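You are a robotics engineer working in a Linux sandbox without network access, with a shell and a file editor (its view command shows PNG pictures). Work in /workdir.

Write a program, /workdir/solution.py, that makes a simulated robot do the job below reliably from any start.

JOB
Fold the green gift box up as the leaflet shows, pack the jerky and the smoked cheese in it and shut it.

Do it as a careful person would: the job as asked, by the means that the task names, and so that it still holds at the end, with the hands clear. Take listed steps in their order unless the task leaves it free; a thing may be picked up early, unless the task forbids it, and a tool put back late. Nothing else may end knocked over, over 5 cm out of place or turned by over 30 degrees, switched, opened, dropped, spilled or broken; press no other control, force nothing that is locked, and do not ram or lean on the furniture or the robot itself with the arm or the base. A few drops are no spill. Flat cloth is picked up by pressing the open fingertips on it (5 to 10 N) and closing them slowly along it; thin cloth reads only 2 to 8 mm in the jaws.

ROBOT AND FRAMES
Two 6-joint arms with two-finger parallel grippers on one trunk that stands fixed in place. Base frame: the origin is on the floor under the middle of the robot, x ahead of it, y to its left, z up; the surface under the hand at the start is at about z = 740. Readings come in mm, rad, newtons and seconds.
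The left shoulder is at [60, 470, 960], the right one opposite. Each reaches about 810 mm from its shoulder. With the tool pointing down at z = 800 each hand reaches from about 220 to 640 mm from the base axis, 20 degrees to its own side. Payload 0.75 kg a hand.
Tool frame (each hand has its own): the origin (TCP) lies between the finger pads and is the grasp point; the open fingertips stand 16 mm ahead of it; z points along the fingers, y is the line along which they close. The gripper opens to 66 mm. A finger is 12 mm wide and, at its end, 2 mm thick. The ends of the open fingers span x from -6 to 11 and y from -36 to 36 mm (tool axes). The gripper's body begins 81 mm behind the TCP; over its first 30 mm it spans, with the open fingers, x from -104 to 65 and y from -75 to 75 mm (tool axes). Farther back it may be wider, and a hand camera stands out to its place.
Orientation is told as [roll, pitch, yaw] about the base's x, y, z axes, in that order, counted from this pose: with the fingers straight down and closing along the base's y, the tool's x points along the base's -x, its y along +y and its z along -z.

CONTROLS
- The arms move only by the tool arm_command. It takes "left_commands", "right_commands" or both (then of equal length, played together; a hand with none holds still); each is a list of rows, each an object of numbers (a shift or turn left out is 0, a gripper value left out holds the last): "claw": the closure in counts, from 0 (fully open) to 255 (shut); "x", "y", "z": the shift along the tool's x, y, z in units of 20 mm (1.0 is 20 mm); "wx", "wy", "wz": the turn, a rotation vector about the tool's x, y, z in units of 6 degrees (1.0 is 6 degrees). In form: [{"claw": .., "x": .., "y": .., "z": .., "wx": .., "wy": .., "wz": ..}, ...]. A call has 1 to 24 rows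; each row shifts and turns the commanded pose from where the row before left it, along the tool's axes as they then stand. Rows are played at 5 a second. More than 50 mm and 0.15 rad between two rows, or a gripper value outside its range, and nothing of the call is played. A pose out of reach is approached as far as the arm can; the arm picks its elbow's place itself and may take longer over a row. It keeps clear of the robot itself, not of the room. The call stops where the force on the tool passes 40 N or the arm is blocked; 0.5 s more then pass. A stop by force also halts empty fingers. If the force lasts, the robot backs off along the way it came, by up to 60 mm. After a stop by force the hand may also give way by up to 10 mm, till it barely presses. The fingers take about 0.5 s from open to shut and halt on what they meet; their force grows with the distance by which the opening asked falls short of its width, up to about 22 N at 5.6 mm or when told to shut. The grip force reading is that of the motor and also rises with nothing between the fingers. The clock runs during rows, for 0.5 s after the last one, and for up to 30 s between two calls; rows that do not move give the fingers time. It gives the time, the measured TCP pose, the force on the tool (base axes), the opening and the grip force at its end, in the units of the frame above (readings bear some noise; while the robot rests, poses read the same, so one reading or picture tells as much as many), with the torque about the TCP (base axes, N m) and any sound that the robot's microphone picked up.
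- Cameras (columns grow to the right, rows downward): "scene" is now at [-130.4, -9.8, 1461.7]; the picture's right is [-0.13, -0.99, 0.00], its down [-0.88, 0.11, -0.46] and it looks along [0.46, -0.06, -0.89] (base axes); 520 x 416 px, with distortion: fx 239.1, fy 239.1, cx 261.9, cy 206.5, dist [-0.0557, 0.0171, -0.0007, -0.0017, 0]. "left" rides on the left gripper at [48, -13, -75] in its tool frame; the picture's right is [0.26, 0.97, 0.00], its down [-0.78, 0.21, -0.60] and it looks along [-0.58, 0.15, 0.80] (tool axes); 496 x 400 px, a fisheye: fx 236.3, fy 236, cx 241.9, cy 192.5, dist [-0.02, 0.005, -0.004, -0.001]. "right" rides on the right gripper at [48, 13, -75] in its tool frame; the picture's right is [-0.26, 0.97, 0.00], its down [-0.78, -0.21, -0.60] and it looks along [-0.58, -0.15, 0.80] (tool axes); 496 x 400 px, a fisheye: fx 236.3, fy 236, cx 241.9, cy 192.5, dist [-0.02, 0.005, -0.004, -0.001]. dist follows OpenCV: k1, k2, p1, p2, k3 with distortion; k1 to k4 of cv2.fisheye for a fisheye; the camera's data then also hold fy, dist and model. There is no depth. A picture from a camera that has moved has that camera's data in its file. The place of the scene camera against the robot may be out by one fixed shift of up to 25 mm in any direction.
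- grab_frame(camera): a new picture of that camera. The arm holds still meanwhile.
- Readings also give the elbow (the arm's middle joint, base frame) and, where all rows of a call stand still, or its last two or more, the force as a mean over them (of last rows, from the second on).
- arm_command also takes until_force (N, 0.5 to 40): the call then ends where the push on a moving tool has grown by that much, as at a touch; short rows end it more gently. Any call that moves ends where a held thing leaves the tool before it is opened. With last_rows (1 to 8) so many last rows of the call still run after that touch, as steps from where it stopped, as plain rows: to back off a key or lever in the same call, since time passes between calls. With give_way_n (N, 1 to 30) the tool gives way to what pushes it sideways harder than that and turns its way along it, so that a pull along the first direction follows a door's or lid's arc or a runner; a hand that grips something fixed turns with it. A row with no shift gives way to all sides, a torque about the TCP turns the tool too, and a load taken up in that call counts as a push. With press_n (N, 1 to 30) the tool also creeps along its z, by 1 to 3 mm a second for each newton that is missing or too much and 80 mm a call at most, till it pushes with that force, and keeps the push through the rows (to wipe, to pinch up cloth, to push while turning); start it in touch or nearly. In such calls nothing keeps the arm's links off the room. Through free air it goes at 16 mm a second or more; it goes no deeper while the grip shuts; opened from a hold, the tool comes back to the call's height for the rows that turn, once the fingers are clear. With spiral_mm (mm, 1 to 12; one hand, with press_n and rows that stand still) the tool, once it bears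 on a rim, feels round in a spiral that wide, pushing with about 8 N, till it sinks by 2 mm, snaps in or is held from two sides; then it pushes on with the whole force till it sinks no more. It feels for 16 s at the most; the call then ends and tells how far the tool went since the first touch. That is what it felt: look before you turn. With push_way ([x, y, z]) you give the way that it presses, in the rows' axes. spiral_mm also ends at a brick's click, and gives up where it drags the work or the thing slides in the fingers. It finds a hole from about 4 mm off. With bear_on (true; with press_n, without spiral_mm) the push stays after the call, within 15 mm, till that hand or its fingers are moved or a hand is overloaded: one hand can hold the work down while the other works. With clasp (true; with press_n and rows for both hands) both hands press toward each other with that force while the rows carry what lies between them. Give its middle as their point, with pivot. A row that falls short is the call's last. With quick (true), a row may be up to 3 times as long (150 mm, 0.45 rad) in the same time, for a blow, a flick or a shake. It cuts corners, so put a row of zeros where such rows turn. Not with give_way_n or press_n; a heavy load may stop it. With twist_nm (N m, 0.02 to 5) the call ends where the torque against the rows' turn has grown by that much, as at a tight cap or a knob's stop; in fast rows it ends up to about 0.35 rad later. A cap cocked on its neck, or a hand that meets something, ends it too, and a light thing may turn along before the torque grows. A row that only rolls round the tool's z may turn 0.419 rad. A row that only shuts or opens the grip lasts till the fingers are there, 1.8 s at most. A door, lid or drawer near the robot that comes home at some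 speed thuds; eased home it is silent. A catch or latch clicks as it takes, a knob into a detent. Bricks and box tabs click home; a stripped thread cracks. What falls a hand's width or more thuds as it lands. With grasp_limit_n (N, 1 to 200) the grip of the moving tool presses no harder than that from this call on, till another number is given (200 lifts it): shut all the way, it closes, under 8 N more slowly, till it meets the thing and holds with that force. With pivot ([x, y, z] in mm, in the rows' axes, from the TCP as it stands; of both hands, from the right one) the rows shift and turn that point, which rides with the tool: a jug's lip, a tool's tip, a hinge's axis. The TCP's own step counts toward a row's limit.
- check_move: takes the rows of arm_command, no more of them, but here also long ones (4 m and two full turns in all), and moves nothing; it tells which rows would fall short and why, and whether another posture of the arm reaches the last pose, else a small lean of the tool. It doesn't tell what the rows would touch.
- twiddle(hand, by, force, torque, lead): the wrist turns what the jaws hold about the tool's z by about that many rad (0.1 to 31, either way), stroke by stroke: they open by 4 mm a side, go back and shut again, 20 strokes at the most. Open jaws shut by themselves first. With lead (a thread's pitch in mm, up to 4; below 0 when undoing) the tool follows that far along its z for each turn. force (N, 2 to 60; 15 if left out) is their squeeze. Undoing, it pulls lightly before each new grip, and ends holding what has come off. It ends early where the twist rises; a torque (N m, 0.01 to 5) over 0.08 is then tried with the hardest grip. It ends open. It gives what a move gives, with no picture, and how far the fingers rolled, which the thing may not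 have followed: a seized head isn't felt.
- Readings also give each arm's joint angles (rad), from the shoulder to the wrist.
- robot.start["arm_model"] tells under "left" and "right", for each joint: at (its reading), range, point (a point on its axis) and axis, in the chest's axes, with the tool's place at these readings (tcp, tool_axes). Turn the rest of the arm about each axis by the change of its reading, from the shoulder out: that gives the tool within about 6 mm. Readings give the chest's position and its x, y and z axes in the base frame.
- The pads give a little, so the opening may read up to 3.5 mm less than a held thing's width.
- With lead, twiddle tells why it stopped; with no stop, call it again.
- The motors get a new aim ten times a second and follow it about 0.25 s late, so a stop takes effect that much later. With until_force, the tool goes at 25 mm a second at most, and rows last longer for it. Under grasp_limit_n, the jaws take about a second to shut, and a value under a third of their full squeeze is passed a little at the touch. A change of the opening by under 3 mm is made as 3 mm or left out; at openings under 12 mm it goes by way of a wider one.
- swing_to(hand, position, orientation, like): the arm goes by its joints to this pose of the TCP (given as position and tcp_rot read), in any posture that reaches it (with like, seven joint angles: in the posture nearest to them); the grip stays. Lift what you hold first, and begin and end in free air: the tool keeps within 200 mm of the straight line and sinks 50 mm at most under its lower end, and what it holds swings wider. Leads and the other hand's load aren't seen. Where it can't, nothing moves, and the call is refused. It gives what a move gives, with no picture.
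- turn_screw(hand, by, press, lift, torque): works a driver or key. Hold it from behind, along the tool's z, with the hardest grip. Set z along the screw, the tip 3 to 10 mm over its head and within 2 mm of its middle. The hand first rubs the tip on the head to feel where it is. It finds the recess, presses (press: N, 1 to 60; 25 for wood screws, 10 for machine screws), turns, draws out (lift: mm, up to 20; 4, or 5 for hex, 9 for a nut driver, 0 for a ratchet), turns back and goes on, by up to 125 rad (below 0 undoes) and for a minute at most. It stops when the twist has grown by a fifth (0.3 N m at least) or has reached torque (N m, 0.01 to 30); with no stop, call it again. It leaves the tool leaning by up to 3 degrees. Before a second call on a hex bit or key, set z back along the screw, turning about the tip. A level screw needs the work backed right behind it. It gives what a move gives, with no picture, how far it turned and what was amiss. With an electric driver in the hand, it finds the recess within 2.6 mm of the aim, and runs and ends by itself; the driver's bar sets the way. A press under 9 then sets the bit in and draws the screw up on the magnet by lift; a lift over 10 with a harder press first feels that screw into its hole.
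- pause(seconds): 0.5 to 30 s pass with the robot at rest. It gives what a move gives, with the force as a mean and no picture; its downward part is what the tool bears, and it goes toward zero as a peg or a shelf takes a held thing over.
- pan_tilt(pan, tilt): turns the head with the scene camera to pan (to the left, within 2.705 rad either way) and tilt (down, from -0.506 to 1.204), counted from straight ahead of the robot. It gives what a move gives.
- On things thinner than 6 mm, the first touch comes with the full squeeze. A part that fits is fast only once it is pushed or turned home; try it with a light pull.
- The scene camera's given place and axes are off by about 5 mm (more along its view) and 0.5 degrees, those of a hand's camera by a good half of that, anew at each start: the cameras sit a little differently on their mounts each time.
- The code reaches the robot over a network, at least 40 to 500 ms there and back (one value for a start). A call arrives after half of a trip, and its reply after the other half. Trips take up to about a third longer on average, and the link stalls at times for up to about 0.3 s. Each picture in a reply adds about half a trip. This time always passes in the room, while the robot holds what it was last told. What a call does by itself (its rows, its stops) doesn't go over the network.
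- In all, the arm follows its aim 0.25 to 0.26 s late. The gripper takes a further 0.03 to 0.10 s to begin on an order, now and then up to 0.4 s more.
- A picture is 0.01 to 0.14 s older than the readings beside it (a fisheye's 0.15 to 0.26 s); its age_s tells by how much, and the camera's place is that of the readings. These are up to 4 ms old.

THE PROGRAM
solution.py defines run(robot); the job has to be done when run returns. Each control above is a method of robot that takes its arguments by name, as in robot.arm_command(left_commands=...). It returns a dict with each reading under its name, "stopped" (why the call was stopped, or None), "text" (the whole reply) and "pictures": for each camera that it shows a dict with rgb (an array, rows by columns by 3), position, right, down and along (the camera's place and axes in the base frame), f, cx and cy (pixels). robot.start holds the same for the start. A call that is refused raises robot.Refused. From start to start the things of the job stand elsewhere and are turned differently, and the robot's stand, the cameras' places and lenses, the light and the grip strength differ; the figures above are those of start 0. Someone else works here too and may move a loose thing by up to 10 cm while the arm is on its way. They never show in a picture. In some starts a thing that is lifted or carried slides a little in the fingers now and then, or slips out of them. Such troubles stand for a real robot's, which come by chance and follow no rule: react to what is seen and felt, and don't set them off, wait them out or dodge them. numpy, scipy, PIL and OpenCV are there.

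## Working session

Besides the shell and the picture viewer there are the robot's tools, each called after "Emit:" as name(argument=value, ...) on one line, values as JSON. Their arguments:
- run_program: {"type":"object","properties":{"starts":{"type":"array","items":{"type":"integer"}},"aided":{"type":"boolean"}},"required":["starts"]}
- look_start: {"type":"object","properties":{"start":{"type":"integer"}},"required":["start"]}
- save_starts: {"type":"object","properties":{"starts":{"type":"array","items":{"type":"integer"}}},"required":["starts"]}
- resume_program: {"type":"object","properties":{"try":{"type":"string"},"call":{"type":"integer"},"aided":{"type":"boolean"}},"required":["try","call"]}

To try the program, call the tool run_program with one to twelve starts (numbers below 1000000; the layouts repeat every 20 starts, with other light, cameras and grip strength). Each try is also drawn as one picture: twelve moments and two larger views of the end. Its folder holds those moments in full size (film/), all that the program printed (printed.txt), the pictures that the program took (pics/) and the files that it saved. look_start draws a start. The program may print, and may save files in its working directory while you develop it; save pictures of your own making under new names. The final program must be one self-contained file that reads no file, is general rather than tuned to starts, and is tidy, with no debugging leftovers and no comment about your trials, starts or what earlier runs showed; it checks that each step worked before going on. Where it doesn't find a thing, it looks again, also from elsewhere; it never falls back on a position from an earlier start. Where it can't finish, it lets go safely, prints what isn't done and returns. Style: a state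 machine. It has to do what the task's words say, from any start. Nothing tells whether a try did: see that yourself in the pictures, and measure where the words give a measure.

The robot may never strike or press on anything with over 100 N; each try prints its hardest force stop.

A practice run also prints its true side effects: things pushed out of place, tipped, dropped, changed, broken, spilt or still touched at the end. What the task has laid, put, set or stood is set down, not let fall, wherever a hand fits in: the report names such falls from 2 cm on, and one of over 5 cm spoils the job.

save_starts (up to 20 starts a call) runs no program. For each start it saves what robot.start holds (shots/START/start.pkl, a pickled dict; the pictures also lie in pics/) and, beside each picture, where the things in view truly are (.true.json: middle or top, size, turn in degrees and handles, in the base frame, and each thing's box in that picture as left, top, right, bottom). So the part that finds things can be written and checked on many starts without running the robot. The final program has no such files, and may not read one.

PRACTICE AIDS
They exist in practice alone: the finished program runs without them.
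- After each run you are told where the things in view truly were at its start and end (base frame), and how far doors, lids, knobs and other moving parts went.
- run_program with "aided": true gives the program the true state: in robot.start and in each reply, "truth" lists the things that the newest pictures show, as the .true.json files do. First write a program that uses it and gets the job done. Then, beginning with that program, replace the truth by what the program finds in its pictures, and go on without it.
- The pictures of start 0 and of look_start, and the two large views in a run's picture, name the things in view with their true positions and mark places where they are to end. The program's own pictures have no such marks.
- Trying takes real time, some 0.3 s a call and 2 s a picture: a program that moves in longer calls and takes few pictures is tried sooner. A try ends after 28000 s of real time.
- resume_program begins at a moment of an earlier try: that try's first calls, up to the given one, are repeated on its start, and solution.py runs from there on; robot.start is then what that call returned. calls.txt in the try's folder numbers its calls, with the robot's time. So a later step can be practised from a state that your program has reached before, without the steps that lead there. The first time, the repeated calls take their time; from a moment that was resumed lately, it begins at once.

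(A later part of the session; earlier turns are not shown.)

```bash
cd /workdir; cat dev/parts/1_base.py; cat dev/parts/3_motion.py
```

```text
"""Fold the green gift box as its leaflet shows, pack the jerky and the cheese, and shut it.

The job is a state machine (class Job). It works through two helpers: Estimate fits a
jointed model of the box to the green outline in the pictures, and learns on the flat
blank how far arms and cameras are off; Rig turns fingertip paths into commands for the
soft arms.

Lengths are in mm, forces in N, angles of the box in degrees. The box frame has its origin
on the table under the middle of the box's floor; V points to the lid, U along the lid's
hinge, away from the robot, and Z up.
"""
import re
from collections import Counter, namedtuple
from itertools import product

import cv2
import numpy as np
from scipy.ndimage import map_coordinates
from scipy.spatial import cKDTree
from scipy.spatial.transform import Rotation

U, V, Z = np.eye(3)
NO_FORCE = np.zeros(3)
TABLE = 740.0
PLATE_EDGE, PLATE_TOP = 165.0, 820.0      # the robot's own base plate
TIP = 16.0                                # fingertips ahead of the TCP
OPEN = 66.0


class Trouble(Exception):
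    """A step did not go as planned."""


# ---------------------------------------------------------------- geometry

def sin(degrees):
    return np.sin(np.radians(degrees))


def cos(degrees):
    return np.cos(np.radians(degrees))


def vec(*values):
    return np.array(values, float)


def unit(v):
    return np.asarray(v, float) / np.linalg.norm(v)


def ramp(x, zero, one):
    return np.clip((x - zero) / (one - zero), 0, 1)


def spin(rotation_vector):
    return Rotation.from_rotvec(rotation_vector).as_matrix()


def turn(axis, degrees):
    return spin(unit(axis) * np.radians(degrees))


def turn_between(a, b):
    """The rotation vector, in the axes a, that takes them to the axes b."""
    return Rotation.from_matrix(a.T @ b).as_rotvec()


def heading(azimuth):
    return cos(azimuth) * U + sin(azimuth) * V


def rising(elevation):
    """The direction that rises from V toward Z, and beyond toward -V."""
    return cos(elevation) * V + sin(elevation) * Z


def tool(fingers, jaws):
    """Tool axes with the fingers along one direction, closing as nearly as can be along another."""
    z = unit(fingers)
    y = unit(jaws - z * (jaws @ z))
    return np.stack([np.cross(y, z), y, z], 1)


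def leaning(azimuth, lean, jaws):
    """Tool axes with the fingers down and the wrist leaning toward an azimuth."""
    return tool(-sin(lean) * heading(azimuth) - cos(lean) * Z, jaws)


def from_behind(elevation):
    """Tool axes for a hand that comes from the lid's side, one finger above the other."""
    return tool(-rising(elevation), -rising(elevation + 90))


# ---------------------------------------------------------------- the box and the food

Panel = namedtuple("Panel", "parent hinge outward outline")
Pack = namedtuple("Pack", "length width height slot")

CARD = 3.0
SIDE_HINGE, SIDE_HEIGHT, EAR_HINGE = 86.5, 53.2, 78.3
FRONT_HINGE, INNER_HINGE, INNER_HEIGHT = -81.6, -141.3, 50.2
WING_HINGE, FLAP_HINGE = 81.6, 287.7
FAR, NEAR = 1, -1
FRONT, BACK = -1, 1
PACKS = {"smoked cheese": Pack(100, 44, 22, 31), "jerky": Pack(112, 50, 20, -30)}


def blank_panels():
    """The panels as they lie in the flat blank, each after the one that it hangs on."""
    def mirrored(half):
        return half + [(-u, v) for u, v in reversed(half)]

    panels = {
        "floor": (None, (0, 0), V, mirrored([(86.5, -81.6), (86.5, 81.7)])),
        "front": ("floor", (0, FRONT_HINGE), -V, mirrored([(88, -134.7), (88, -81.6)])),
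        "top": ("front", (0, -134.7), -V, mirrored([(85, -141.3), (86, -134.7)])),
        "inner": ("top", (0, INNER_HINGE), -V, mirrored(
            [(30, -191.5), (32, -194.3), (62, -194.3), (64, -191.5), (81.5, -191.5), (84, -141.3)])),
        "back": ("floor", (0, 81.7), V, mirrored([(86, 81.7), (86, 134.7)])),
        "lid": ("back", (0, 134.7), V, mirrored([(81.6, 134.7), (81.6, FLAP_HINGE)])),
        "flap": ("lid", (0, FLAP_HINGE), V, mirrored([(76.5, FLAP_HINGE), (65, 331)])),
    }
    side = [(86.5, -78.3), (139.7, -78.3), (139.7, 78.3), (86.5, 78.3)]
    ear = [(89.5, 78.3), (138, 78.3), (138, 119), (128, 137), (89.5, 137)]
    wing = [(81.6, 140.5), (90, 142), (103, 151), (115, 168), (126.5, 190), (126.5, 265), (81.6, 281)]
    for su in (FAR, NEAR):
        panels["side", su] = ("floor", (su * SIDE_HINGE, 0), su * U, [(su * u, v) for u, v in side])
        panels["wing", su] = ("lid", (su * WING_HINGE, 0), su * U, [(su * u, v) for u, v in wing])
        for sv in (FRONT, BACK):
            panels["ear", su, sv] = (("side", su), (0, sv * EAR_HINGE), sv * V,
                                     [(su * u, sv * v) for u, v in ear])
    return {name: Panel(parent, vec(*hinge, CARD / 2), outward, np.array(outline, float))
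            for name, (parent, hinge, outward, outline) in panels.items()}


def rim(outline, spacing=5.0):
    """Points round a flat outline, at mid-thickness, and the outline's direction at each."""
    points, directions = [], []
    for a, b in zip(outline, np.roll(outline, -1, 0)):
        count = int(np.ceil(np.linalg.norm(b - a) / spacing))
        for t in (np.arange(count) + 0.5) / count:
            points.append([*(a + (b - a) * t), CARD / 2])
            directions.append([*unit(b - a), 0])
    return np.array(points), np.array(directions)


PANELS = blank_panels()
HINGES = [name for name in PANELS if name != "floor"]
RIMS = {name: rim(panel.outline) for name, panel in PANELS.items()}


def on_inner_wall(front, top, inner, reach, proud=CARD / 2):
    """The point on the inner wall's outer face, reach from its hinge, at these three folds."""
    def along(angle):
        return rising(180 - angle)
    return (FRONT_HINGE * V + CARD / 2 * Z + 53.1 * along(front) + 6.6 * along(front + top)
            + reach * along(front + top + inner) + proud * along(front + top + inner - 90))


def on_lid(back, lid, v):
    """The point on the lid's middle line that lies at v in the flat blank."""
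    return 81.7 * V + CARD / 2 * Z + 53 * rising(back) + (v - 134.7) * rising(back + lid)


# ---------------------------------------------------------------- the arms

JOINTS = [0, 1, 3, 4, 5, 6]               # the third reading is a fixed joint
FINGERS_DOWN = np.diag([-1.0, 1.0, -1.0])


def read_pose(reply, hand):
    angles = Rotation.from_euler("xyz", reply[hand + "_tcp_rot"])
    return vec(*reply[hand + "_position"]), angles.as_matrix() @ FINGERS_DOWN


class Chain:
    """The kinematics of one arm, from its joint readings to its TCP."""

    def __init__(self, start, hand):
        model, chest = start["arm_model"][hand], vec(*start["chest position"])
        self.at = np.array(model["at"])[JOINTS]
        self.limits = np.array(model["range"])[JOINTS]
        self.points = np.array(model["point"])[JOINTS] + chest
        self.axes = np.array([unit(model["axis"][i]) for i in JOINTS])
        self.tcp = chest + model["tcp"]
        self.tool_axes = Rotation.from_matrix(np.array(model["tool_axes"]).T).as_matrix()

    def forward(self, q):
        """The TCP's position and axes, its Jacobian, and a point on each joint's axis."""
        rotation, shift, axes, points = np.eye(3), np.zeros(3), [], []
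        for step, axis, point in zip(spin(self.axes * (q - self.at)[:, None]), self.axes, self.points):
            axes.append(rotation @ axis)
            points.append(rotation @ point + shift)
            shift = shift + rotation @ (point - step @ point)
            rotation = rotation @ step
        position, axes, points = rotation @ self.tcp + shift, np.array(axes), np.array(points)
        jacobian = np.vstack([np.cross(axes, position - points).T, axes.T])
        return position, rotation @ self.tool_axes, jacobian, points

    def inverse(self, position, axes, q):
        """The joint angles near q for a pose of the TCP, and by how much they miss it."""
        weights = vec(1, 1, 1, 200, 200, 200)
        for _ in range(80):
            now, now_axes, jacobian, _ = self.forward(q)
            error = np.r_[position - now, now_axes @ turn_between(now_axes, axes)] * weights
            miss = np.linalg.norm(error)
            if miss < 0.01:
                break
            jacobian = jacobian * weights[:, None]
            step = np.linalg.solve(jacobian.T @ jacobian + np.eye(6) * (4 + 10 * miss), jacobian.T @ error)
            q = np.clip(q + step / max(1, np.abs(step).max() / 0.3), *self.limits.T)
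        return q, miss

    def posture(self, position, axes):
        """Like inverse, in the posture with the least twist of the forearm."""
        def bearing(point):
            return np.arctan2(*(point - self.points[0])[1::-1])
        waist = self.at[0] + (bearing(position) - bearing(self.tcp)) * self.axes[0, 2]
        found = [self.inverse(position, axes, vec(waist, 0.3, 1.2, 0, 1.6, roll)) for roll in (0, -2, 2)]
        return min(found, key=lambda f: 10 * f[1] + abs(f[0][3]))


# ---------------------------------------------------------------- moving

# A pose of the point between the fingertips, the force to push with there and the jaws' gap.
Way = namedtuple("Way", "point axes force gap", defaults=(NO_FORCE, None))


def by_finger(point, axes, gap, finger, force=NO_FORCE):
    """The way that puts one fingertip (+1 or -1 along the tool's y) on a point."""
    return Way(point - finger * gap / 2 * axes[:, 1], axes, force, gap)


def shifted(way, shift):
    return way._replace(point=way.point + shift)


class Arm:
    """One soft arm: where it is, where it is meant to be, and the command that gets it there."""

    STIFFNESS = vec(43, 265, 227, 78, 37, 10.4)           # N m / rad
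    SAG = vec(0, 2.61, 3.0, 6.74, 2.32, 0)                # mrad per 100 mm of the hand's lever
    FRICTION = vec(4.6, 0.2, 6.2, 2.1, 1.8, 5.2)          # mrad
    LOAD_FRICTION = vec(0, 2.54, 0.51, 0, 0, 0)           # mrad per 100 mm of the hand's lever

    def __init__(self, name, estimate, reply):
        self.name, self.estimate, self.chain = name, estimate, estimate.chains[name]
        self.read(reply)
        self.gap = OPEN
        self.reset(read_pose(reply, name))

    def read(self, reply):
        joints = np.array(reply[self.name + "_joint angles"])[JOINTS]
        self.q, _ = self.chain.inverse(*read_pose(reply, self.name), joints)
        self.opening = reply[self.name + "_opening"]

    def reset(self, commanded):
        self.commanded, self.aim = commanded, self.q.copy()
        self.sliding, self.push, self.pressing = np.zeros(6), NO_FORCE, False

    def tip(self, q):
        """The true pose of the fingertips when the joints read q."""
        errors = self.estimate.x[Estimate.ARMS[self.name]]
        position, axes, _, _ = self.chain.forward(q + errors[:6])
        return position + errors[12:] + TIP * axes[:, 2], axes

    def joints(self, point, axes, near=None, slack=8):
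        """The joint readings at which the fingertips truly have a pose, or None if out of reach."""
        errors = self.estimate.x[Estimate.ARMS[self.name]]
        position = point - errors[12:] - TIP * axes[:, 2]
        if near is None:
            q, miss = self.chain.posture(position, axes)
        else:
            q, miss = self.chain.inverse(position, axes, near + errors[:6])
        return q - errors[:6] if miss < slack else None

    def yielding(self, force):
        """By how much the joints give way when the fingertips push with a force."""
        _, axes, jacobian, _ = self.chain.forward(self.aim)
        return (jacobian[:3].T + np.cross(jacobian[3:].T, TIP * axes[:, 2])) @ force / 1000 / self.STIFFNESS

    def lag(self, q, sliding):
        """By how much weight and friction keep the joints from their command."""
        position, axes, jacobian, points = self.chain.forward(q)
        levers = np.cross(jacobian[3:].T, position - 100 * axes[:, 2] - points)[:, 2] / 100
        lag = levers * self.SAG + sliding * (self.FRICTION + np.abs(levers) * self.LOAD_FRICTION)
        lag[1] += 2.6 * np.cross(jacobian[3:, 1], points[2] - points[1])[2] / 100
        return lag / 1000

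    def holding_command(self, sliding=0, push=NO_FORCE):
        """The command that bears the arm's weight where it is, as a stop leaves it."""
        return self.chain.forward(self.q + 0.9 * self.lag(self.q, sliding) + self.yielding(push))[:2]

    def row(self, step=None):
        """The row of arm_command for a step (joints, push, gap), or for staying as meant."""
        if step is not None:
            if not self.pressing:
                self.sliding = np.clip(self.sliding + (step[0] - self.aim) / 0.0015, -1, 1)
            self.aim, self.push, self.gap = step
        position, axes, _, _ = self.chain.forward(self.aim + self.lag(self.aim, self.sliding) + self.yielding(self.push))
        old_position, old_axes = self.commanded
        shift, twist = old_axes.T @ (position - old_position), turn_between(old_axes, axes)
        excess = max(1, np.linalg.norm(shift) / 49, np.linalg.norm(twist) / 0.148)
        shift, twist = shift / excess, twist / excess
        self.commanded = old_position + old_axes @ shift, old_axes @ spin(twist)
        values = np.r_[shift / 20, np.degrees(twist) / 6, 255 * np.clip(1 - self.gap / OPEN, 0, 1)]
        return dict(zip(("x", "y", "z", "wx", "wy", "wz", "claw"), values.tolist()))


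class Rig:
    """The robot as the job uses it. Ways are given in the frame last set with use()."""

    def __init__(self, robot):
        self.robot = robot
        self.estimate = Estimate(robot.start)
        self.arms = [Arm(hand, self.estimate, robot.start) for hand in ("left", "right")]
        self.clicks, self.last_view, self.last_moved = 0, None, None
        self.use(vec(0, 0, 0))

    def use(self, pose):
        self.origin, self.rotation = vec(*pose[:2], TABLE), turn(Z, pose[2])

    def call(self, control, **arguments):
        try:
            reply = getattr(self.robot, control)(**arguments)
        except self.robot.Refused as refusal:
            raise Trouble(f"{control} was refused: {refusal}") from refusal
        if "left_position" in reply:
            for arm in self.arms:
                arm.read(reply)
        self.clicks += sum(line.count("click") for line in reply["text"].splitlines() if line.startswith("heard"))
        return reply

    def pause(self, seconds):
        self.call("pause", seconds=seconds)

    def picture(self, camera):
        arm = next((arm for arm in self.arms if arm.name == camera), None)
        picture = self.call("grab_frame", camera=camera)["pictures"][camera]
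        self.last_view = self.estimate.view(camera, picture, arm.q if arm else None)
        return self.last_view

    def to_base(self, way):
        return self.origin + self.rotation @ way.point, self.rotation @ way.axes

    def way_at(self, arm, q):
        point, axes = arm.tip(q)
        return Way(self.rotation.T @ (point - self.origin), self.rotation.T @ axes)

    def here(self, arm):
        """Where the fingertips are meant to be."""
        return self.way_at(arm, arm.aim)

    def felt(self, arm):
        """Where the joint readings put the fingertips."""
        return self.way_at(arm, arm.q).point

    def plan(self, arm, ways, step=30, angle=0.1, slack=12):
        """The steps that take the fingertips along straight lines through the ways."""
        (point, axes), push, gap, q, steps = arm.tip(arm.aim), arm.push, arm.gap, arm.aim, []
        for way in ways:
            new_point, new_axes = self.to_base(way)
            new_push, new_gap = self.rotation @ way.force, gap if way.gap is None else way.gap
            twist = turn_between(axes, new_axes)
            moving = int(max(1, np.ceil(np.linalg.norm(new_point - point) / step), np.ceil(np.linalg.norm(twist) / angle)))
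            count = int(max(moving, np.ceil(np.linalg.norm(new_push - push) / 4)))
            for i in range(1, count + 1):
                t = min(i / moving, 1)
                q = arm.joints(point + (new_point - point) * t, axes @ spin(twist * t), q, slack)
                if q is None:
                    raise Trouble(f"the {arm.name} hand cannot reach {new_point.round()}")
                steps.append((q, push + (new_push - push) * i / count, gap + (new_gap - gap) * i / count))
            point, axes, push, gap = new_point, new_axes, new_push, new_gap
        return steps

    def play(self, plans, wait=1, carrying=False, **options):
        """Plays the steps of one or both arms. Card that is let go on purpose is no reason to stop."""
        total, done, resumed = max(map(len, plans.values())), 0, 0
        self.last_moved = next(iter(plans))
        while done < total:
            arms, count = self.arms if resumed else list(plans), min(16, total - done)
            rows, states = {arm: [] for arm in arms}, []
            for i in range(done, done + count + (wait if done + count == total else 0)):
                for arm in arms:
                    rows[arm].append(arm.row(plans[arm][i] if i < len(plans.get(arm, ())) else None))
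                states.append([(arm.aim, arm.sliding) for arm in arms])
            reply = self.call("arm_command", **{arm.name + "_commands": rows[arm] for arm in arms}, **options)
            if not reply["stopped"]:
                for arm in arms:
                    if f"{arm.name} hand out of reach" in reply["text"]:
                        arm.commanded = arm.holding_command(arm.sliding, arm.push)
                done += count
                continue
            row = re.search(r"row (\d+)", reply["stopped"])
            if "left the tool" not in reply["stopped"] or carrying or not row or resumed > 5:
                for arm in self.arms:
                    arm.reset(arm.holding_command())
                raise Trouble("the move was stopped: " + reply["stopped"])
            played = min(int(row.group(1)), count) - 1
            for arm, state in zip(arms, states[played]):
                arm.aim, arm.sliding = state
            for arm in self.arms:
                arm.commanded = arm.holding_command()
            done, resumed = done + played, resumed + 1

    def go(self, arm, ways, step=30, angle=0.1, slack=12, **options):
        self.play({arm: self.plan(arm, ways, step, angle, slack)}, **options)

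    def go_both(self, left_ways, right_ways, step=30, **options):
        self.play({arm: self.plan(arm, ways, step) for arm, ways in zip(self.arms, (left_ways, right_ways))}, **options)

    def travel(self, arm, way, **options):
        """Goes straight to a way through free air, turning the tool the way round that the wrist can.

        Where the straight line leaves the arm's reach, the joints go straight instead.
        """
        point, axes = self.to_base(way)
        goal, start = arm.joints(point, axes), self.here(arm).point
        if goal is None:
            raise Trouble(f"the {arm.name} hand cannot reach {point.round()}")

        def by_joints(t):
            return self.way_at(arm, arm.aim + (goal - arm.aim) * t)._replace(gap=way.gap)

        samples = [by_joints(t).axes for t in np.linspace(0, 1, 21)]
        sweep = 20 * max(np.linalg.norm(turn_between(a, b)) for a, b in zip(samples, samples[1:]))
        count = int(max(sweep / 0.13, np.linalg.norm(way.point - start) / 40)) + 1
        shares, arm.pressing = np.arange(1, count + 1) / count, False
        try:
            steps = self.plan(arm, [by_joints(t)._replace(point=start + (way.point - start) * t) for t in shares], 45, 0.145, 8)
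        except Trouble:
            steps = self.plan(arm, [by_joints(t) for t in shares], 45, 0.145, np.inf)
        self.play({arm: steps}, **options)

    def grip(self, arm, limit=200, wait=3, force=NO_FORCE):
        """Shuts the jaws where the hand is and gives the opening that they stop at."""
        self.go(arm, [self.here(arm)._replace(force=force, gap=0)], wait=wait, grasp_limit_n=limit)
        return arm.opening

    def open(self, arm, gap=OPEN):
        self.go(arm, [self.here(arm)._replace(gap=gap)], wait=2)

    def lift(self, arm, height):
        """Takes the push away and goes up, as straight as the arm's reach allows."""
        here = self.here(arm)
        if arm.push.any():
            self.go(arm, [here], wait=0)
        arm.pressing = False
        self.go(arm, [shifted(here, height * Z)], slack=np.inf, wait=0)

    def press(self, arm, way, force):
        """Sets the fingertips down at a way and presses there, going lower until they bear."""
        arm.pressing = False
        if self.here(arm).point[2] > way.point[2] + 15:
            self.go(arm, [shifted(way, 14 * Z)], 25, wait=0)
        self.go(arm, [way], 5, wait=0)
        arm.pressing, arm.sliding = True, 0.3 * arm.sliding
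        for _ in range(3):
            self.go(arm, [way._replace(force=-force * Z)])
            unhindered = way.point[2] - self.way_at(arm, arm.aim + arm.yielding(arm.push)).point[2]
            if way.point[2] - self.felt(arm)[2] < 0.45 * unhindered:
                return
            way = way._replace(point=vec(*way.point[:2], self.felt(arm)[2]))
        raise Trouble(f"the {arm.name} hand found nothing to press on")

    def take_up(self, arm):
        """Makes the robot's commanded pose known, from a little above where the hand is."""
        position, axes, _, _ = arm.chain.forward(arm.q)
        position = position + 12 * Z
        self.call("swing_to", hand=arm.name, position=position.tolist(),
                  orientation=Rotation.from_matrix(axes @ FINGERS_DOWN).as_euler("xyz").tolist())
        arm.reset((position, axes))
```

```bash
cd /workdir; cat dev/parts/2_vision.py; cat dev/lg.sh; cat dev/build.py
```

```text
# ---------------------------------------------------------------- seeing

class View:
    """One picture: its lens, its colours against the table's wood, and its green outline."""

    def __init__(self, camera, picture):
        self.camera = camera
        self.lens = {key: picture[key] for key in ("model", "dist", "f", "fy", "cx", "cy")}
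        self.position = vec(*picture["position"])
        self.axes = Rotation.from_matrix(
            np.stack([picture["right"], picture["down"], picture["along"]], 1)).as_matrix()
        self.rgb = cv2.GaussianBlur(picture["rgb"].astype(np.float32), (0, 0), 0.7)
        warmth = self.rgb[..., 0] - self.rgb[..., 2]
        wood = np.median(self.rgb[warmth > 0.6 * np.percentile(warmth, 96)], 0)
        red, green, blue = np.log((self.rgb + 8) / (wood + 8)).transpose(2, 0, 1)
        self.light = np.maximum(red, green)
        self.yellow = (red + green) / 2 - blue
        self.purple = (red + blue) / 2 - green
        self.green = (green - red > 0.3) & (self.purple < -0.1) & (green > -2.1)
        self.woody = (np.abs(self.purple) < 0.1) & (np.abs(self.yellow - 0.08) < 0.2) & (self.light > -1.3)
        self.other = ~self.green & (self.woody | (self.light > -0.45))
        near_green = cv2.dilate(self.green.astype(np.uint8), np.ones((5, 5))) > 0
        self.white = ramp(self.yellow, -0.03, -0.14) * (self.light > -0.45) * ~near_green
        self.trace_outline()

    def trace_outline(self):
        """Finds the points, with their normals, where green card meets something light."""
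        mask = cv2.morphologyEx(self.green.astype(np.uint8), cv2.MORPH_OPEN, np.ones((2, 2)))
        contours, _ = cv2.findContours(mask, cv2.RETR_LIST, cv2.CHAIN_APPROX_NONE)
        points = np.vstack([c[:, 0] for c in contours if len(c) > 30] + [np.zeros((1, 2))])
        soft = cv2.GaussianBlur(mask.astype(np.float32), (0, 0), 2)
        normals = -np.stack([self.sample(np.gradient(soft, axis=a), points) for a in (1, 0)], 1)
        normals /= np.linalg.norm(normals, axis=1, keepdims=True) + 1e-9
        offsets = np.arange(-3.5, 3.6, 0.5)
        across = points[:, None] + normals[:, None] * offsets[:, None]
        profile = self.sample(self.rgb[..., 1] - self.rgb[..., 0], across)
        inside, outside = profile[:, :3].mean(1), profile[:, -3:].mean(1)
        share = np.clip((profile - outside[:, None]) / np.maximum(inside - outside, 1)[:, None], 0, 1)
        points = points + normals * (0.5 * share.sum(1) - 3.75)[:, None]
        keep = (self.sample(self.other, points + 3 * normals) > 0.5) & (inside - outside > 10)
        keep[-1] = True
        self.edges, self.normals = points[keep], normals[keep]
        self.tree = cKDTree(np.c_[self.edges, 15 * self.normals])

    @staticmethod
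    def sample(image, pixels):
        return map_coordinates(image.astype(np.float32), [pixels[..., 1], pixels[..., 0]], order=1)

    def project(self, points, position, axes):
        """The pixels of points in the base frame, with the camera at the given pose."""
        x, y, z = np.moveaxis((points - position) @ axes, -1, 0)
        lens, k = self.lens, self.lens["dist"]
        if lens["model"] == "fisheye":
            radius = np.hypot(x, y) + 1e-9
            angle = np.arctan2(radius, z)
            t = np.minimum(angle, 1.3) ** 2
            scale = angle * (1 + t * (k[0] + t * (k[1] + t * (k[2] + t * k[3])))) / radius
            a, b = x * scale, y * scale
        else:
            x, y = x / np.maximum(z, 1), y / np.maximum(z, 1)
            t = x * x + y * y
            scale = 1 + t * (k[0] + t * (k[1] + t * k[4]))
            a = x * scale + 2 * k[2] * x * y + k[3] * (t + 2 * x * x)
            b = y * scale + 2 * k[3] * x * y + k[2] * (t + 2 * y * y)
        return np.stack([lens["f"] * a + lens["cx"], lens["fy"] * b + lens["cy"]], -1)


Outline = namedtuple("Outline", "points pixels normals gradient panels")
Fit = namedtuple("Fit", "x spread matched share")


class Estimate:
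    """A Kalman filter over the errors of arms and cameras and the pose and folds of the box.

    For each arm it holds six joint offsets, the shift and turn of its camera on the mount and
    the shift of its base. The last six numbers are a picture's own error of pose.
    """

    ARMS = {"left": slice(0, 15), "right": slice(15, 30)}
    SCENE, POSE, FOLDS, JITTER = slice(30, 36), slice(36, 39), slice(39, 53), slice(53, 59)
    ARM_SPREAD = [0.04] * 6 + [3] * 3 + [0.006] * 3 + [3] * 3
    LOOSE = vec(25, 25, 8)
    PAIRS = ("front", "inner"), ("back", "lid")

    def __init__(self, start):
        self.chains = {hand: Chain(start, hand) for hand in self.ARMS}
        self.mounts = {}
        for hand in self.ARMS:
            view, (position, axes) = View(hand, start["pictures"][hand]), read_pose(start, hand)
            self.mounts[hand] = axes.T @ (view.position - position), axes.T @ view.axes
        self.x = np.zeros(59)
        self.spread = np.diag(np.r_[self.ARM_SPREAD * 2, [15] * 3, [0.01] * 3, self.LOOSE,
                                    [0.3] * 14, [0.6] * 3, [0.002] * 3] ** 2)

    @property
    def pose(self):
        return self.x[self.POSE].copy()

    def index(self, hinge):
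        return self.FOLDS.start + HINGES.index(hinge)

    def angle(self, hinge):
        return self.x[self.index(hinge)]

    def doubt(self, hinge):
        return np.sqrt(self.spread[self.index(hinge), self.index(hinge)])

    @staticmethod
    def loosened(spread, where, deviations):
        spread, where = spread.copy(), np.r_[where]
        spread[where, :] = spread[:, where] = 0
        spread[where, where] = np.square(deviations)
        return spread

    def expect(self, hinge, angle, deviation=5.0):
        self.x[self.index(hinge)] = angle
        self.spread = self.loosened(self.spread, self.index(hinge), deviation)

    def expect_pose(self, pose):
        self.x[self.POSE] = pose
        self.spread = self.loosened(self.spread, self.POSE, self.LOOSE)

    def end_calibration(self):
        self.spread = self.loosened(self.spread, slice(0, self.POSE.start), 0)
        self.spread = self.loosened(self.spread, self.JITTER, [1] * 3 + [0.004] * 3)

    def touched(self, hand, q, height):
        """Takes in that the fingertips are at this height with the joints at q."""
        position, axes, jacobian, _ = self.chains[hand].forward(q + self.x[self.ARMS[hand]][:6])
        row = np.zeros(len(self.x))
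        row[self.ARMS[hand]] = np.r_[jacobian[2] + np.cross(jacobian[3:].T, TIP * axes[:, 2])[:, 2],
                                     np.zeros(6), Z]
        error = height - position[2] - TIP * axes[2, 2] - self.x[self.ARMS[hand]][14]
        gain = self.spread @ row / (row @ self.spread @ row + 0.6 ** 2)
        self.x += gain * error
        self.spread -= np.outer(gain, row @ self.spread)

    def view(self, camera, picture, q=None):
        view = View(camera, picture)
        if camera in self.ARMS:
            offset, tilt = self.mounts[camera]
            axes = view.axes @ tilt.T
            view.q, _ = self.chains[camera].inverse(view.position - axes @ offset, axes, q)
        return view

    def camera(self, view, x):
        """The camera's true pose, and how it shifts and turns with each number of x."""
        twists = np.zeros((6, len(x)))
        twists[:, self.JITTER] = np.eye(6)
        if view.camera in self.ARMS:
            errors, (offset, tilt) = x[self.ARMS[view.camera]], self.mounts[view.camera]
            position, axes, jacobian, _ = self.chains[view.camera].forward(view.q + errors[:6])
            lever = axes @ (offset + errors[6:9])
            jacobian[:3] += np.cross(jacobian[3:].T, lever).T
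            twists[:, self.ARMS[view.camera]] = np.c_[jacobian, np.kron(np.eye(2), axes), np.eye(6, 3)]
            position, axes = position + lever + errors[12:], axes @ spin(errors[9:12]) @ tilt
        else:
            twists[:, self.SCENE] = np.eye(6)
            position, axes = view.position + x[self.SCENE][:3], spin(x[self.SCENE][3:]) @ view.axes
        return position + x[self.JITTER][:3], spin(x[self.JITTER][3:]) @ axes, twists

    def placed(self, x):
        """For each panel, the rotation and shift that take it from the blank to the base frame."""
        placed = {"floor": (turn(Z, x[self.POSE][2]), vec(*x[self.POSE][:2], TABLE))}
        for name, angle in zip(HINGES, x[self.FOLDS]):
            panel = PANELS[name]
            rotation, shift = placed[panel.parent]
            fold = turn(np.cross(panel.outward, Z), angle)
            placed[name] = rotation @ fold, shift + rotation @ (panel.hinge - fold @ panel.hinge)
        return placed

    def drawn(self, view, x):
        """The mask of the box's green in the picture, and the rims of the faces that the camera sees."""
        position, axes, _ = self.camera(view, x)
        mask, faces, printed = np.zeros(view.green.shape, np.uint8), [], []
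        for name, (rotation, shift) in self.placed(x).items():
            points = RIMS[name][0] @ rotation.T + shift
            side = np.sign((position - points[0]) @ rotation[:, 2])
            points = points + side * CARD / 2 * rotation[:, 2]
            polygon = np.round(view.project(points, position, axes) * 16).astype(np.int32)
            cv2.fillPoly(mask, [polygon], 1, shift=4)
            faces.append((points, RIMS[name][1] @ rotation.T))
            if name == "lid" and side < 0:
                printed.append(polygon)
        return cv2.fillPoly(mask, printed, 0, shift=4) if printed else mask, faces

    def outline(self, view, x):
        """The points of the model that lie on its outline in the picture."""
        position, axes, _ = self.camera(view, x)
        mask, faces = self.drawn(view, x)
        points, directions = (np.vstack(part) for part in zip(*faces))
        panels = np.repeat(np.arange(len(faces)), [len(face[0]) for face in faces])
        pixels = view.project(points, position, axes)
        slopes = np.stack([view.project(points + 0.1 * e, position, axes) - pixels for e in np.eye(3)], 2) / 0.1
        tangents = np.einsum("nij,nj->ni", slopes, directions)
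        normals = tangents[:, ::-1] * [1, -1] / (np.linalg.norm(tangents, axis=1, keepdims=True) + 1e-9)
        ahead, behind = ((view.sample(mask, pixels + s * 2.5 * normals)
                          + view.sample(mask, pixels + s * 4 * normals)) / 2 for s in (1, -1))
        normals[ahead > behind] *= -1
        at_plate = points[:, 0] + (position - points)[:, 0] * np.clip(
            (PLATE_TOP - points[:, 2]) / np.maximum(position[2] - points[:, 2], 1), 0, 1)
        keep = ((np.minimum(ahead, behind) < 0.05) & (np.maximum(ahead, behind) > 0.7)
                & np.all((pixels > 6) & (pixels < np.array(mask.shape[::-1]) - 7), 1)
                & (at_plate > PLATE_EDGE + 12))
        gradient = np.einsum("ni,nij->nj", normals, slopes)
        return Outline(points[keep], pixels[keep], normals[keep], gradient[keep], panels[keep])

    def jacobian(self, view, x, outline):
        """How far each outline point moves along its normal with each number of x."""
        def by_twist(point):
            return np.c_[outline.gradient, np.cross(outline.points - point, outline.gradient)]
        position, _, twists = self.camera(view, x)
        jacobian, placed = -by_twist(position) @ twists, self.placed(x)
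        jacobian[:, self.POSE] = by_twist(placed["floor"][1])[:, [0, 1, 5]] * [1, 1, np.radians(1)]
        for number, name in enumerate(PANELS):
            mine = outline.panels == number
            while name != "floor" and mine.any():
                (rotation, shift), panel = placed[name], PANELS[name]
                axis = rotation @ np.cross(panel.outward, Z) * np.radians(1)
                jacobian[mine, self.index(name)] = by_twist(rotation @ panel.hinge + shift)[mine, 3:] @ axis
                name = panel.parent
        return jacobian

    def fit(self, view, prior, spread, x, slack=1.0):
        """Draws the model's outline, starting at x, onto the outline in the picture."""
        matched, share, narrowed = 0, 0.0, spread
        for _ in range(12):
            outline = self.outline(view, x)
            if len(outline.points) < 10:
                return Fit(prior, spread, 0, 0.0)
            jacobian = self.jacobian(view, x, outline)
            noise = np.hypot(0.5, 0.8 * np.linalg.norm(outline.gradient, axis=1))
            play = slack * np.sqrt(np.einsum("ni,ij,nj->n", jacobian, spread, jacobian))
            sigma = np.hypot(noise, np.minimum(play, 25 * slack))
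            _, nearest = view.tree.query(np.c_[outline.pixels, 15 * outline.normals])
            offsets = view.edges[nearest] - outline.pixels
            errors = np.sum(offsets * outline.normals, 1)
            found = ((np.linalg.norm(offsets, axis=1) < 3 + 3 * sigma)
                     & (np.sum(view.normals[nearest] * outline.normals, 1) > 0.8))
            weights = found / (3 * sigma ** 2) / (1 + (errors / (2 * sigma)) ** 2) ** 2
            narrowed = np.linalg.solve(np.eye(len(x)) + spread @ (jacobian.T * weights) @ jacobian, spread)
            x = prior + narrowed @ (jacobian.T @ (weights * (errors + jacobian @ (x - prior))))
            slack *= 0.6
            good = found & (np.abs(errors) < 2.5 * noise)
            in_sight = good | np.all([view.sample(view.green | view.other, outline.pixels + s * outline.normals) > 0.9
                                      for s in (-5, 5)], 0)
            matched, share = good.sum(), good.sum() / max(in_sight.sum(), 1)
        return Fit(x, (narrowed + narrowed.T) / 2, matched, share)

    def search(self, view, x, reach, yaws):
        """The best pose of the box on a coarse grid around x."""
        position, axes, _ = self.camera(view, x)
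        green, other = (cv2.GaussianBlur(m.astype(np.float32), (0, 0), 1.5) for m in (view.green, view.other))
        steps = np.arange(-reach, reach + 1, 8.0)
        shifts = np.array([(dx, dy, 0) for dx in steps for dy in steps])
        best = -np.inf, x
        for yaw in yaws:
            turned = x.copy()
            turned[self.POSE] += [0, 0, yaw]
            outline = self.outline(view, turned)
            points, gradient = outline.points[::3], outline.gradient[::3]
            outward = 8 * gradient / np.linalg.norm(gradient, axis=1, keepdims=True)
            inner, outer = (view.project(points + s * outward + shifts[:, None], position, axes) for s in (-1, 1))
            scores = np.sum(view.sample(green, inner) * view.sample(other, outer), 1)
            turned[self.POSE] += shifts[scores.argmax()]
            best = max(best, (scores.max(), turned), key=lambda b: b[0])
        return best[1]

    def scan(self, view, x, hinges):
        """Sets one or two folds of x to the angles that cover the picture's green best."""
        where, costs = [self.index(hinge) for hinge in hinges], []
        ranges = [range(-42 if "flap" in hinge or "ear" in hinge else 0, 131, 6 if len(hinges) == 1 else 9)
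                  for hinge in hinges]
        expected, choices = x[where], np.array(list(product(*ranges)), float)
        for angles in choices:
            x[where] = angles
            mask = self.drawn(view, x)[0] > 0
            costs.append(np.count_nonzero(mask & view.other) + np.count_nonzero(~mask & view.green))
        x[where] = choices[np.argmin(costs + 3 * np.abs(choices - expected).sum(1))]

    def observe(self, view, unsure=(), anywhere=False):
        """Takes in a picture and tells whether the box was found in it.

        The folds in unsure are tried through their whole range. A box that is no longer where
        it was is searched for around that place.
        """
        for hinge in unsure:
            self.expect(hinge, self.angle(hinge), 8)
        prior, loose = self.x.copy(), self.loosened(self.spread, self.POSE, self.LOOSE)
        fit = self.fit(view, prior, loose, prior)
        if fit.share < 0.8 or fit.matched < 40:
            reach, yaws = (200, range(-180, 180, 6)) if anywhere else (120, range(-30, 31, 5))
            moved = self.search(view, prior, reach, yaws)
            other = self.fit(view, moved, loose, moved, 0.4)
            if other.matched * other.share > 1.3 * fit.matched * fit.share:
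                fit, prior = other, moved
        pairs = [pair for pair in self.PAIRS if set(pair) <= set(unsure) and fit.share < 0.85]
        for groups in ([[hinge] for hinge in unsure], pairs):
            if groups:
                x, scanned = fit.x.copy(), prior.copy()
                for hinges in groups:
                    self.scan(view, x, hinges)
                where = [self.index(hinge) for hinge in unsure]
                scanned[where] = x[where]
                other = self.fit(view, scanned, loose, x, 0.6)
                if other.matched * other.share > 0.97 * fit.matched * fit.share:
                    fit, prior = other, scanned
        if fit.share < 0.55 or fit.matched < 30:
            return False
        shift = fit.x[self.POSE] - self.pose
        if shift @ np.linalg.solve((fit.spread + self.spread)[self.POSE, self.POSE], shift) < 20:
            prior[self.POSE] = self.pose
            fit = self.fit(view, prior, self.spread, fit.x, 0.1)
        jitter = np.sqrt(np.diag(self.spread)[self.JITTER])
        self.x, self.spread = fit.x, self.loosened(fit.spread, self.JITTER, jitter)
        self.x[self.JITTER] = 0
        return True

    def from_above(self, view, image, xs, ys, height):
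        """An image of the view laid onto a level plane: a row for each x, a column for each y."""
        position, axes, _ = self.camera(view, self.x)
        grid = np.stack(np.meshgrid(xs, ys, [TABLE + height], indexing="ij"), -1)[:, :, 0]
        return view.sample(image, view.project(grid, position, axes))

    def find_pack(self, view, name, low, high):
        """The best match, from 0 to 1, for a pack between two corners, and its x, y and yaw."""
        pack, cell = PACKS[name], 2.0
        if name == "jerky":
            colour = ramp(view.purple, 0.03, 0.12) * ramp(view.light, -0.1, -0.3) * (view.yellow + 2 * view.purple > -0.05)
        else:
            colour = ramp(view.yellow, 0.05, 0.2) * ramp(view.light, -0.6, -0.25) * ramp(view.purple, 0.01, -0.03) * ~view.green
        xs, ys = (np.arange(a - 70, b + 71, cell) for a, b in zip(low, high))
        body = self.from_above(view, colour, xs, ys, 0.65 * pack.height)
        label = self.from_above(view, view.white, xs, ys, pack.height)
        dx, dy = np.mgrid[-35:36, -35:36] * cell
        best = 0.0, None
        for yaw in range(0, 180, 3):
            def inside(length, width):
                along, across = dx * cos(yaw) + dy * sin(yaw), dy * cos(yaw) - dx * sin(yaw)
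                return (np.clip((length / 2 - abs(along)) / cell + 0.5, 0, 1)
                        * np.clip((width / 2 - abs(across)) / cell + 0.5, 0, 1))
            whole, middle = inside(pack.length, pack.width), inside(pack.length * 0.55, pack.width * 0.45)
            ring, around = whole - middle, inside(pack.length + 20, pack.width + 20) - whole
            shape = cv2.filter2D(body, -1, ring / ring.sum() - around / around.sum()).clip(0)
            labelled = cv2.filter2D(label, -1, middle / middle.sum() - ring / ring.sum()).clip(0)
            score = (shape ** 0.65 * labelled ** 0.35)[35:-35, 35:-35]
            i, j = np.unravel_index(score.argmax(), score.shape)
            if score[i, j] > best[0]:
                best = score[i, j], vec(xs[i + 35], ys[j + 35], yaw)
        return best


#!/bin/bash
# lg.sh run from to : log lines by call number
f=$(ls -d /workdir/runs/$1*|head -1)/log.txt
awk -v a=$2 -v b=$3 '{n=$1+0; if($1=="==="||$1=="!!!"){if(on)print}else{on=(n>=a&&n<=b); if(on)print}}' $f | sed -E 's/ pose\[[^]]*\]//; s/ [0-9.]+s err/ err/; s/ +/ /g; s/; the commanded.*//; s/-0([] ])/0\1/g; s/\(the readings.*//' | cut -c1-${4:-170}
import sys,glob
src=''.join(open(f).read() for f in sorted(glob.glob('/workdir/dev/parts/*.py')))
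open('/workdir/dev/prog.py','w').write(src)
a=dict(x.split('=') for x in sys.argv[1:] if '=' in x)
if 'final' not in sys.argv:
    r=None
    if 'resume' in a: d,c=a['resume'].split('@'); r=sorted(glob.glob(f'/workdir/runs/{d}*'))[0]+f'/state_{c}.pkl'; open(r).close(); print(r)
    src+=open('/workdir/dev/wrap.py').read().replace('RESUME, UNTIL = None, None',f"RESUME, UNTIL = {r!r}, {a.get('until')!r}")
open('/workdir/solution.py','w').write(src)
```

```bash
cd /workdir; ls runs | tail -12; dev/lg.sh 054_start28 400 470 200
```

```text
053_start26
053_start28
053_start35
053_start39
054_start22
054_start23
054_start24
054_start26
054_start28
054_start33
054_start37
054_start39
400 raise_back:1440 l[3 224 141] e[3 -1 -4] F[1 0 3] o66 box[-7 -4 1 -1 0] Lid=-0
401 raise_back:1441 l[1 272 190] e[1 -2 -4] F[-1 -1 -5] o66 box[-7 -4 1 -1 0] B=38
402 look:949 l[-58 249 226] e[2 -1 -4] F[7 -4 2] o66 box[-7 -4 1 -1 0]
404 LOOK left True n200 s0.91 err[8. 3.9 0.7] B=38~1/38 Lid=-1~1/-0?
=== fold_wing (-1,) call 404 t=798
405 look:949 l[-59 248 225] e[1 -2 -5] F[-6 3 -1] o66 box[-8 -4 1 -1 0]
407 LOOK left True n209 s0.92 err[8.2 3.8 0.7] B=38~1/38
408 clamp_front:1405 r[10 -80 13] e[0 -1 -3] F[-4 -6 18] o8 box[-8 -4 1 -1 0]
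409 fold_wing:1465 l[-115 289 159] e[1 -1 -3] F[6 0 -1] o39 box[-8 -4 1 -1 0]
410 fold_wing:1466 l[-115 211 97] e[2 0 -5] F[-4 3 2] o39 box[-7 -4 1 -1 0]
411 fold_wing:1468 l[-114 211 97] e[2 0 -5] F[-1 3 1] o2 box[-7 -4 1 -1 0] Lid=3
412 fold_wing:1469 l[-92 190 124] e[1 -1 -4] F[4 3 -1] o2 box[-7 -4 1 -1 0] Lw=72
413 fold_wing:1472 l[-93 194 123] e[-2 -1 -6] F[-2 1 -4] o14 box[-7 -4 1 -1 0] Lw=47
414 fold_wing:1473 l[-91 193 124] e[1 -1 -4] F[0 2 0] o2 box[-9 -3 2 0 0] Lid=0 Lw=71
415 fold_wing:1474 l[-60 208 106] e[-9 3 -8] F[-14 7 2] o5 box[-2 -5 2 -3 0] Lid=-29 Fl=-32 Lw=143
417 fold_wing:1476 l[-78 193 126] e[4 0 -4] F[9 -4 -1] o2 box[-4 -4 1 -1 0] Lid=-12 Fl=1 Lw=90
418 fold_wing:1477 l[-78 193 126] e[4 0 -4] F[2 0 0] o24 box[-4 -4 1 -1 0] Lw=83
419 fold_wing:1478 l[-80 248 203] e[1 -2 -4] F[-1 -1 -5] o24 box[-4 -4 1 -1 0] B=34
420 look:949 l[-61 248 223] e[1 -2 -5] F[-5 4 -4] o66 box[-4 -4 1 -1 0]
421 look:949 l[-58 248 225] e[2 -2 -5] F[-5 5 -3] o66 box[-4 -4 1 -1 0]
423 LOOK left True n222 s0.90 err[ 7.8 2.5 -0.5] B=26~1/34 Lid=-3~1/-14? Fl=-15~7/1 Lw=84~1/83
=== fold_wing (1,) call 423 t=842
424 look:949 l[-58 248 225] e[2 -2 -5] F[-7 2 -3] o66 box[-8 -3 1 1 0]
426 LOOK left True n259 s0.91 err[ 6.7 1.8 -0.2] B=26~1/34 Lid=-3~1/-14? Fl=-16~6/1
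427 clamp_front:1405 r[11 -78 13] e[1 0 -3] F[6 9 7] o8 box[-7 -3 1 0 0]
428 fold_wing:1465 l[37 288 160] e[2 -2 -5] F[-7 0 0] o40 box[-7 -3 1 0 0]
429 fold_wing:1465 l[118 322 102] e[1 -1 -5] F[-1 -1 3] o40 box[-7 -3 1 0 0]
430 fold_wing:1466 l[117 229 62] e[1 -2 -6] F[-3 0 3] o40 box[-8 -3 1 0 0]
431 fold_wing:1468 l[118 229 63] e[1 -2 -4] F[-6 0 5] o2 box[-8 -4 1 0 0]
432 fold_wing:1469 l[94 216 95] e[2 -2 -3] F[-7 0 5] o2 box[-7 -4 1 -1 0] Lid=-6 Rw=70
433 fold_wing:1472 l[95 221 94] e[4 -1 -4] F[1 0 -4] o14 box[-8 -4 1 0 0] Lid=-14 Rw=56
434 fold_wing:1473 l[94 220 95] e[2 -2 -3] F[2 0 0] o2 box[-7 -4 2 -1 0] Rw=71
435 fold_wing:1474 l[53 228 77] e[2 -1 -5] F[3 -4 4] o3 box[-9 -4 2 0 0] B=30 Fl=-37 Rw=153
437 fold_wing:1476 l[83 219 95] e[1 -2 -4] F[-10 2 2] o2 box[-7 -8 1 -1 0] Lid=-9 Fl=1 Rw=90
438 fold_wing:1477 l[83 219 95] e[1 -2 -4] F[-1 0 1] o24 box[-7 -8 1 -1 0] Lid=-14
439 fold_wing:1478 l[83 293 155] e[1 -2 -5] F[-1 -1 -5] o24 box[-7 -8 1 -1 0]
440 look:949 l[-35 256 214] e[2 -1 -5] F[7 -4 0] o66 box[-7 -8 1 -1 0]
441 look:949 l[-58 249 225] e[2 -1 -5] F[7 -5 0] o66 box[-7 -8 1 -1 0]
443 LOOK left True n224 s0.93 err[7.7 4.1 0.1] B=23~1/30 Lid=-4~1/-14? Fl=-11~4/1 Rw=90~2/89?
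=== fold_flap () call 443 t=893
444 look:949 l[-59 249 224] e[1 -1 -6] F[-7 4 -3] o66 box[-8 -4 1 0 0]
446 LOOK left True n253 s0.93 err[7.6 3.3 0.1] B=23~1/30 Lid=-4~1/-14? Fl=-10~3/1 RBe=93~3/90
447 clamp_front:1405 r[11 -79 13] e[1 -1 -3] F[7 10 4] o8 box[-8 -4 1 0 0]
448 fold_flap:1495 l[3 357 83] e[3 -1 -3] F[2 0 2] o50 box[-8 -4 1 0 0]
449 fold_flap:1496 l[2 286 71] e[2 -3 -4] F[2 1 2] o50 box[-8 -4 1 0 0]
450 fold_flap:1497 l[2 286 70] e[2 -3 -5] F[2 1 2] o2 box[-8 -4 2 0 0] Fl=-5
451 fold_flap:1499 l[1 271 61] e[1 -1 -5] F[-5 5 3] o2 box[-8 -5 1 0 0] Fl=116
452 fold_flap:1499 l[2 269 60] e[2 -1 -5] F[-5 6 3] o2 box[-8 -5 1 0 0] Fl=124
454 fold_flap:1502 l[2 274 82] e[2 -2 -4] F[9 -6 -2] o2 box[-8 -5 2 0 0] Fl=71
455 fold_flap:1504 l[2 274 82] e[2 -2 -4] F[0 0 0] o24 box[-8 -5 1 0 0]
456 fold_flap:1505 l[2 277 131] e[2 -2 -5] F[-1 -1 -5] o24 box[-8 -5 1 0 0]
457 look:949 l[-58 249 225] e[2 -1 -5] F[1 0 -5] o66 box[-8 -5 1 0 0]
459 LOOK left True n324 s0.94 err[8.3 2.3 0.1] B=22~1/29 Lid=-5~1/-14? Fl=71~1/71 RBe=93~3/90
460 carry_by_front:1086 r[10 -80 13] e[-1 -3 -3] F[1 2 -4] o8 box[-8 -5 2 0 0]
461 carry_by_front:1088 r[9 -75 13] e[-1 1 -3] F[7 9 -4] o8 box[-9 0 2 0 0]
462 release_front:1408 r[9 -76 13] e[-2 0 -3] F[0 -1 0] o24 box[-10 -1 1 0 0]
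463 release_front:1409 r[10 -75 95] e[0 1 -1] F[0 1 -5] o24 box[-10 -1 1 0 0]
464 rest:942 l[293 419 216] e[3 -1 -4] F[6 -3 3] o66 box[358 -6 1 0 0]
=== pack ('smoked cheese',) call 464 t=936
465 look:949 r[-1 -113 128] e[-1 2 -2] F[7 10 -2] o66 box[-10 -1 1 0 0]
467 LOOK right True n216 s0.92 err[7.8 3.5 0.7] B=23~1/30 Lid=-5~1/-14 RBe=94~3/90
467 PACK right smoked cheese 0.00 [355.8 -66.5 69. ] err[-253.2 220.5] -13
467 PACK right jerky 0.00 [301.8 -54.5 168. ] err[-32.2 244.5] -11
468 rest:942 r[311 -317 198] e[1 3 -2] F[6 4 0] o66 box[358 -6 1 0 0]
469 PACK scene smoked cheese 0.40 [ 622. -286. 75.] err[13. 1.] -7
470 rest:942 r[310 -318 197] e[0 2 -3] F[5 3 -1] o66 box[358 -6 1 0 0]
```

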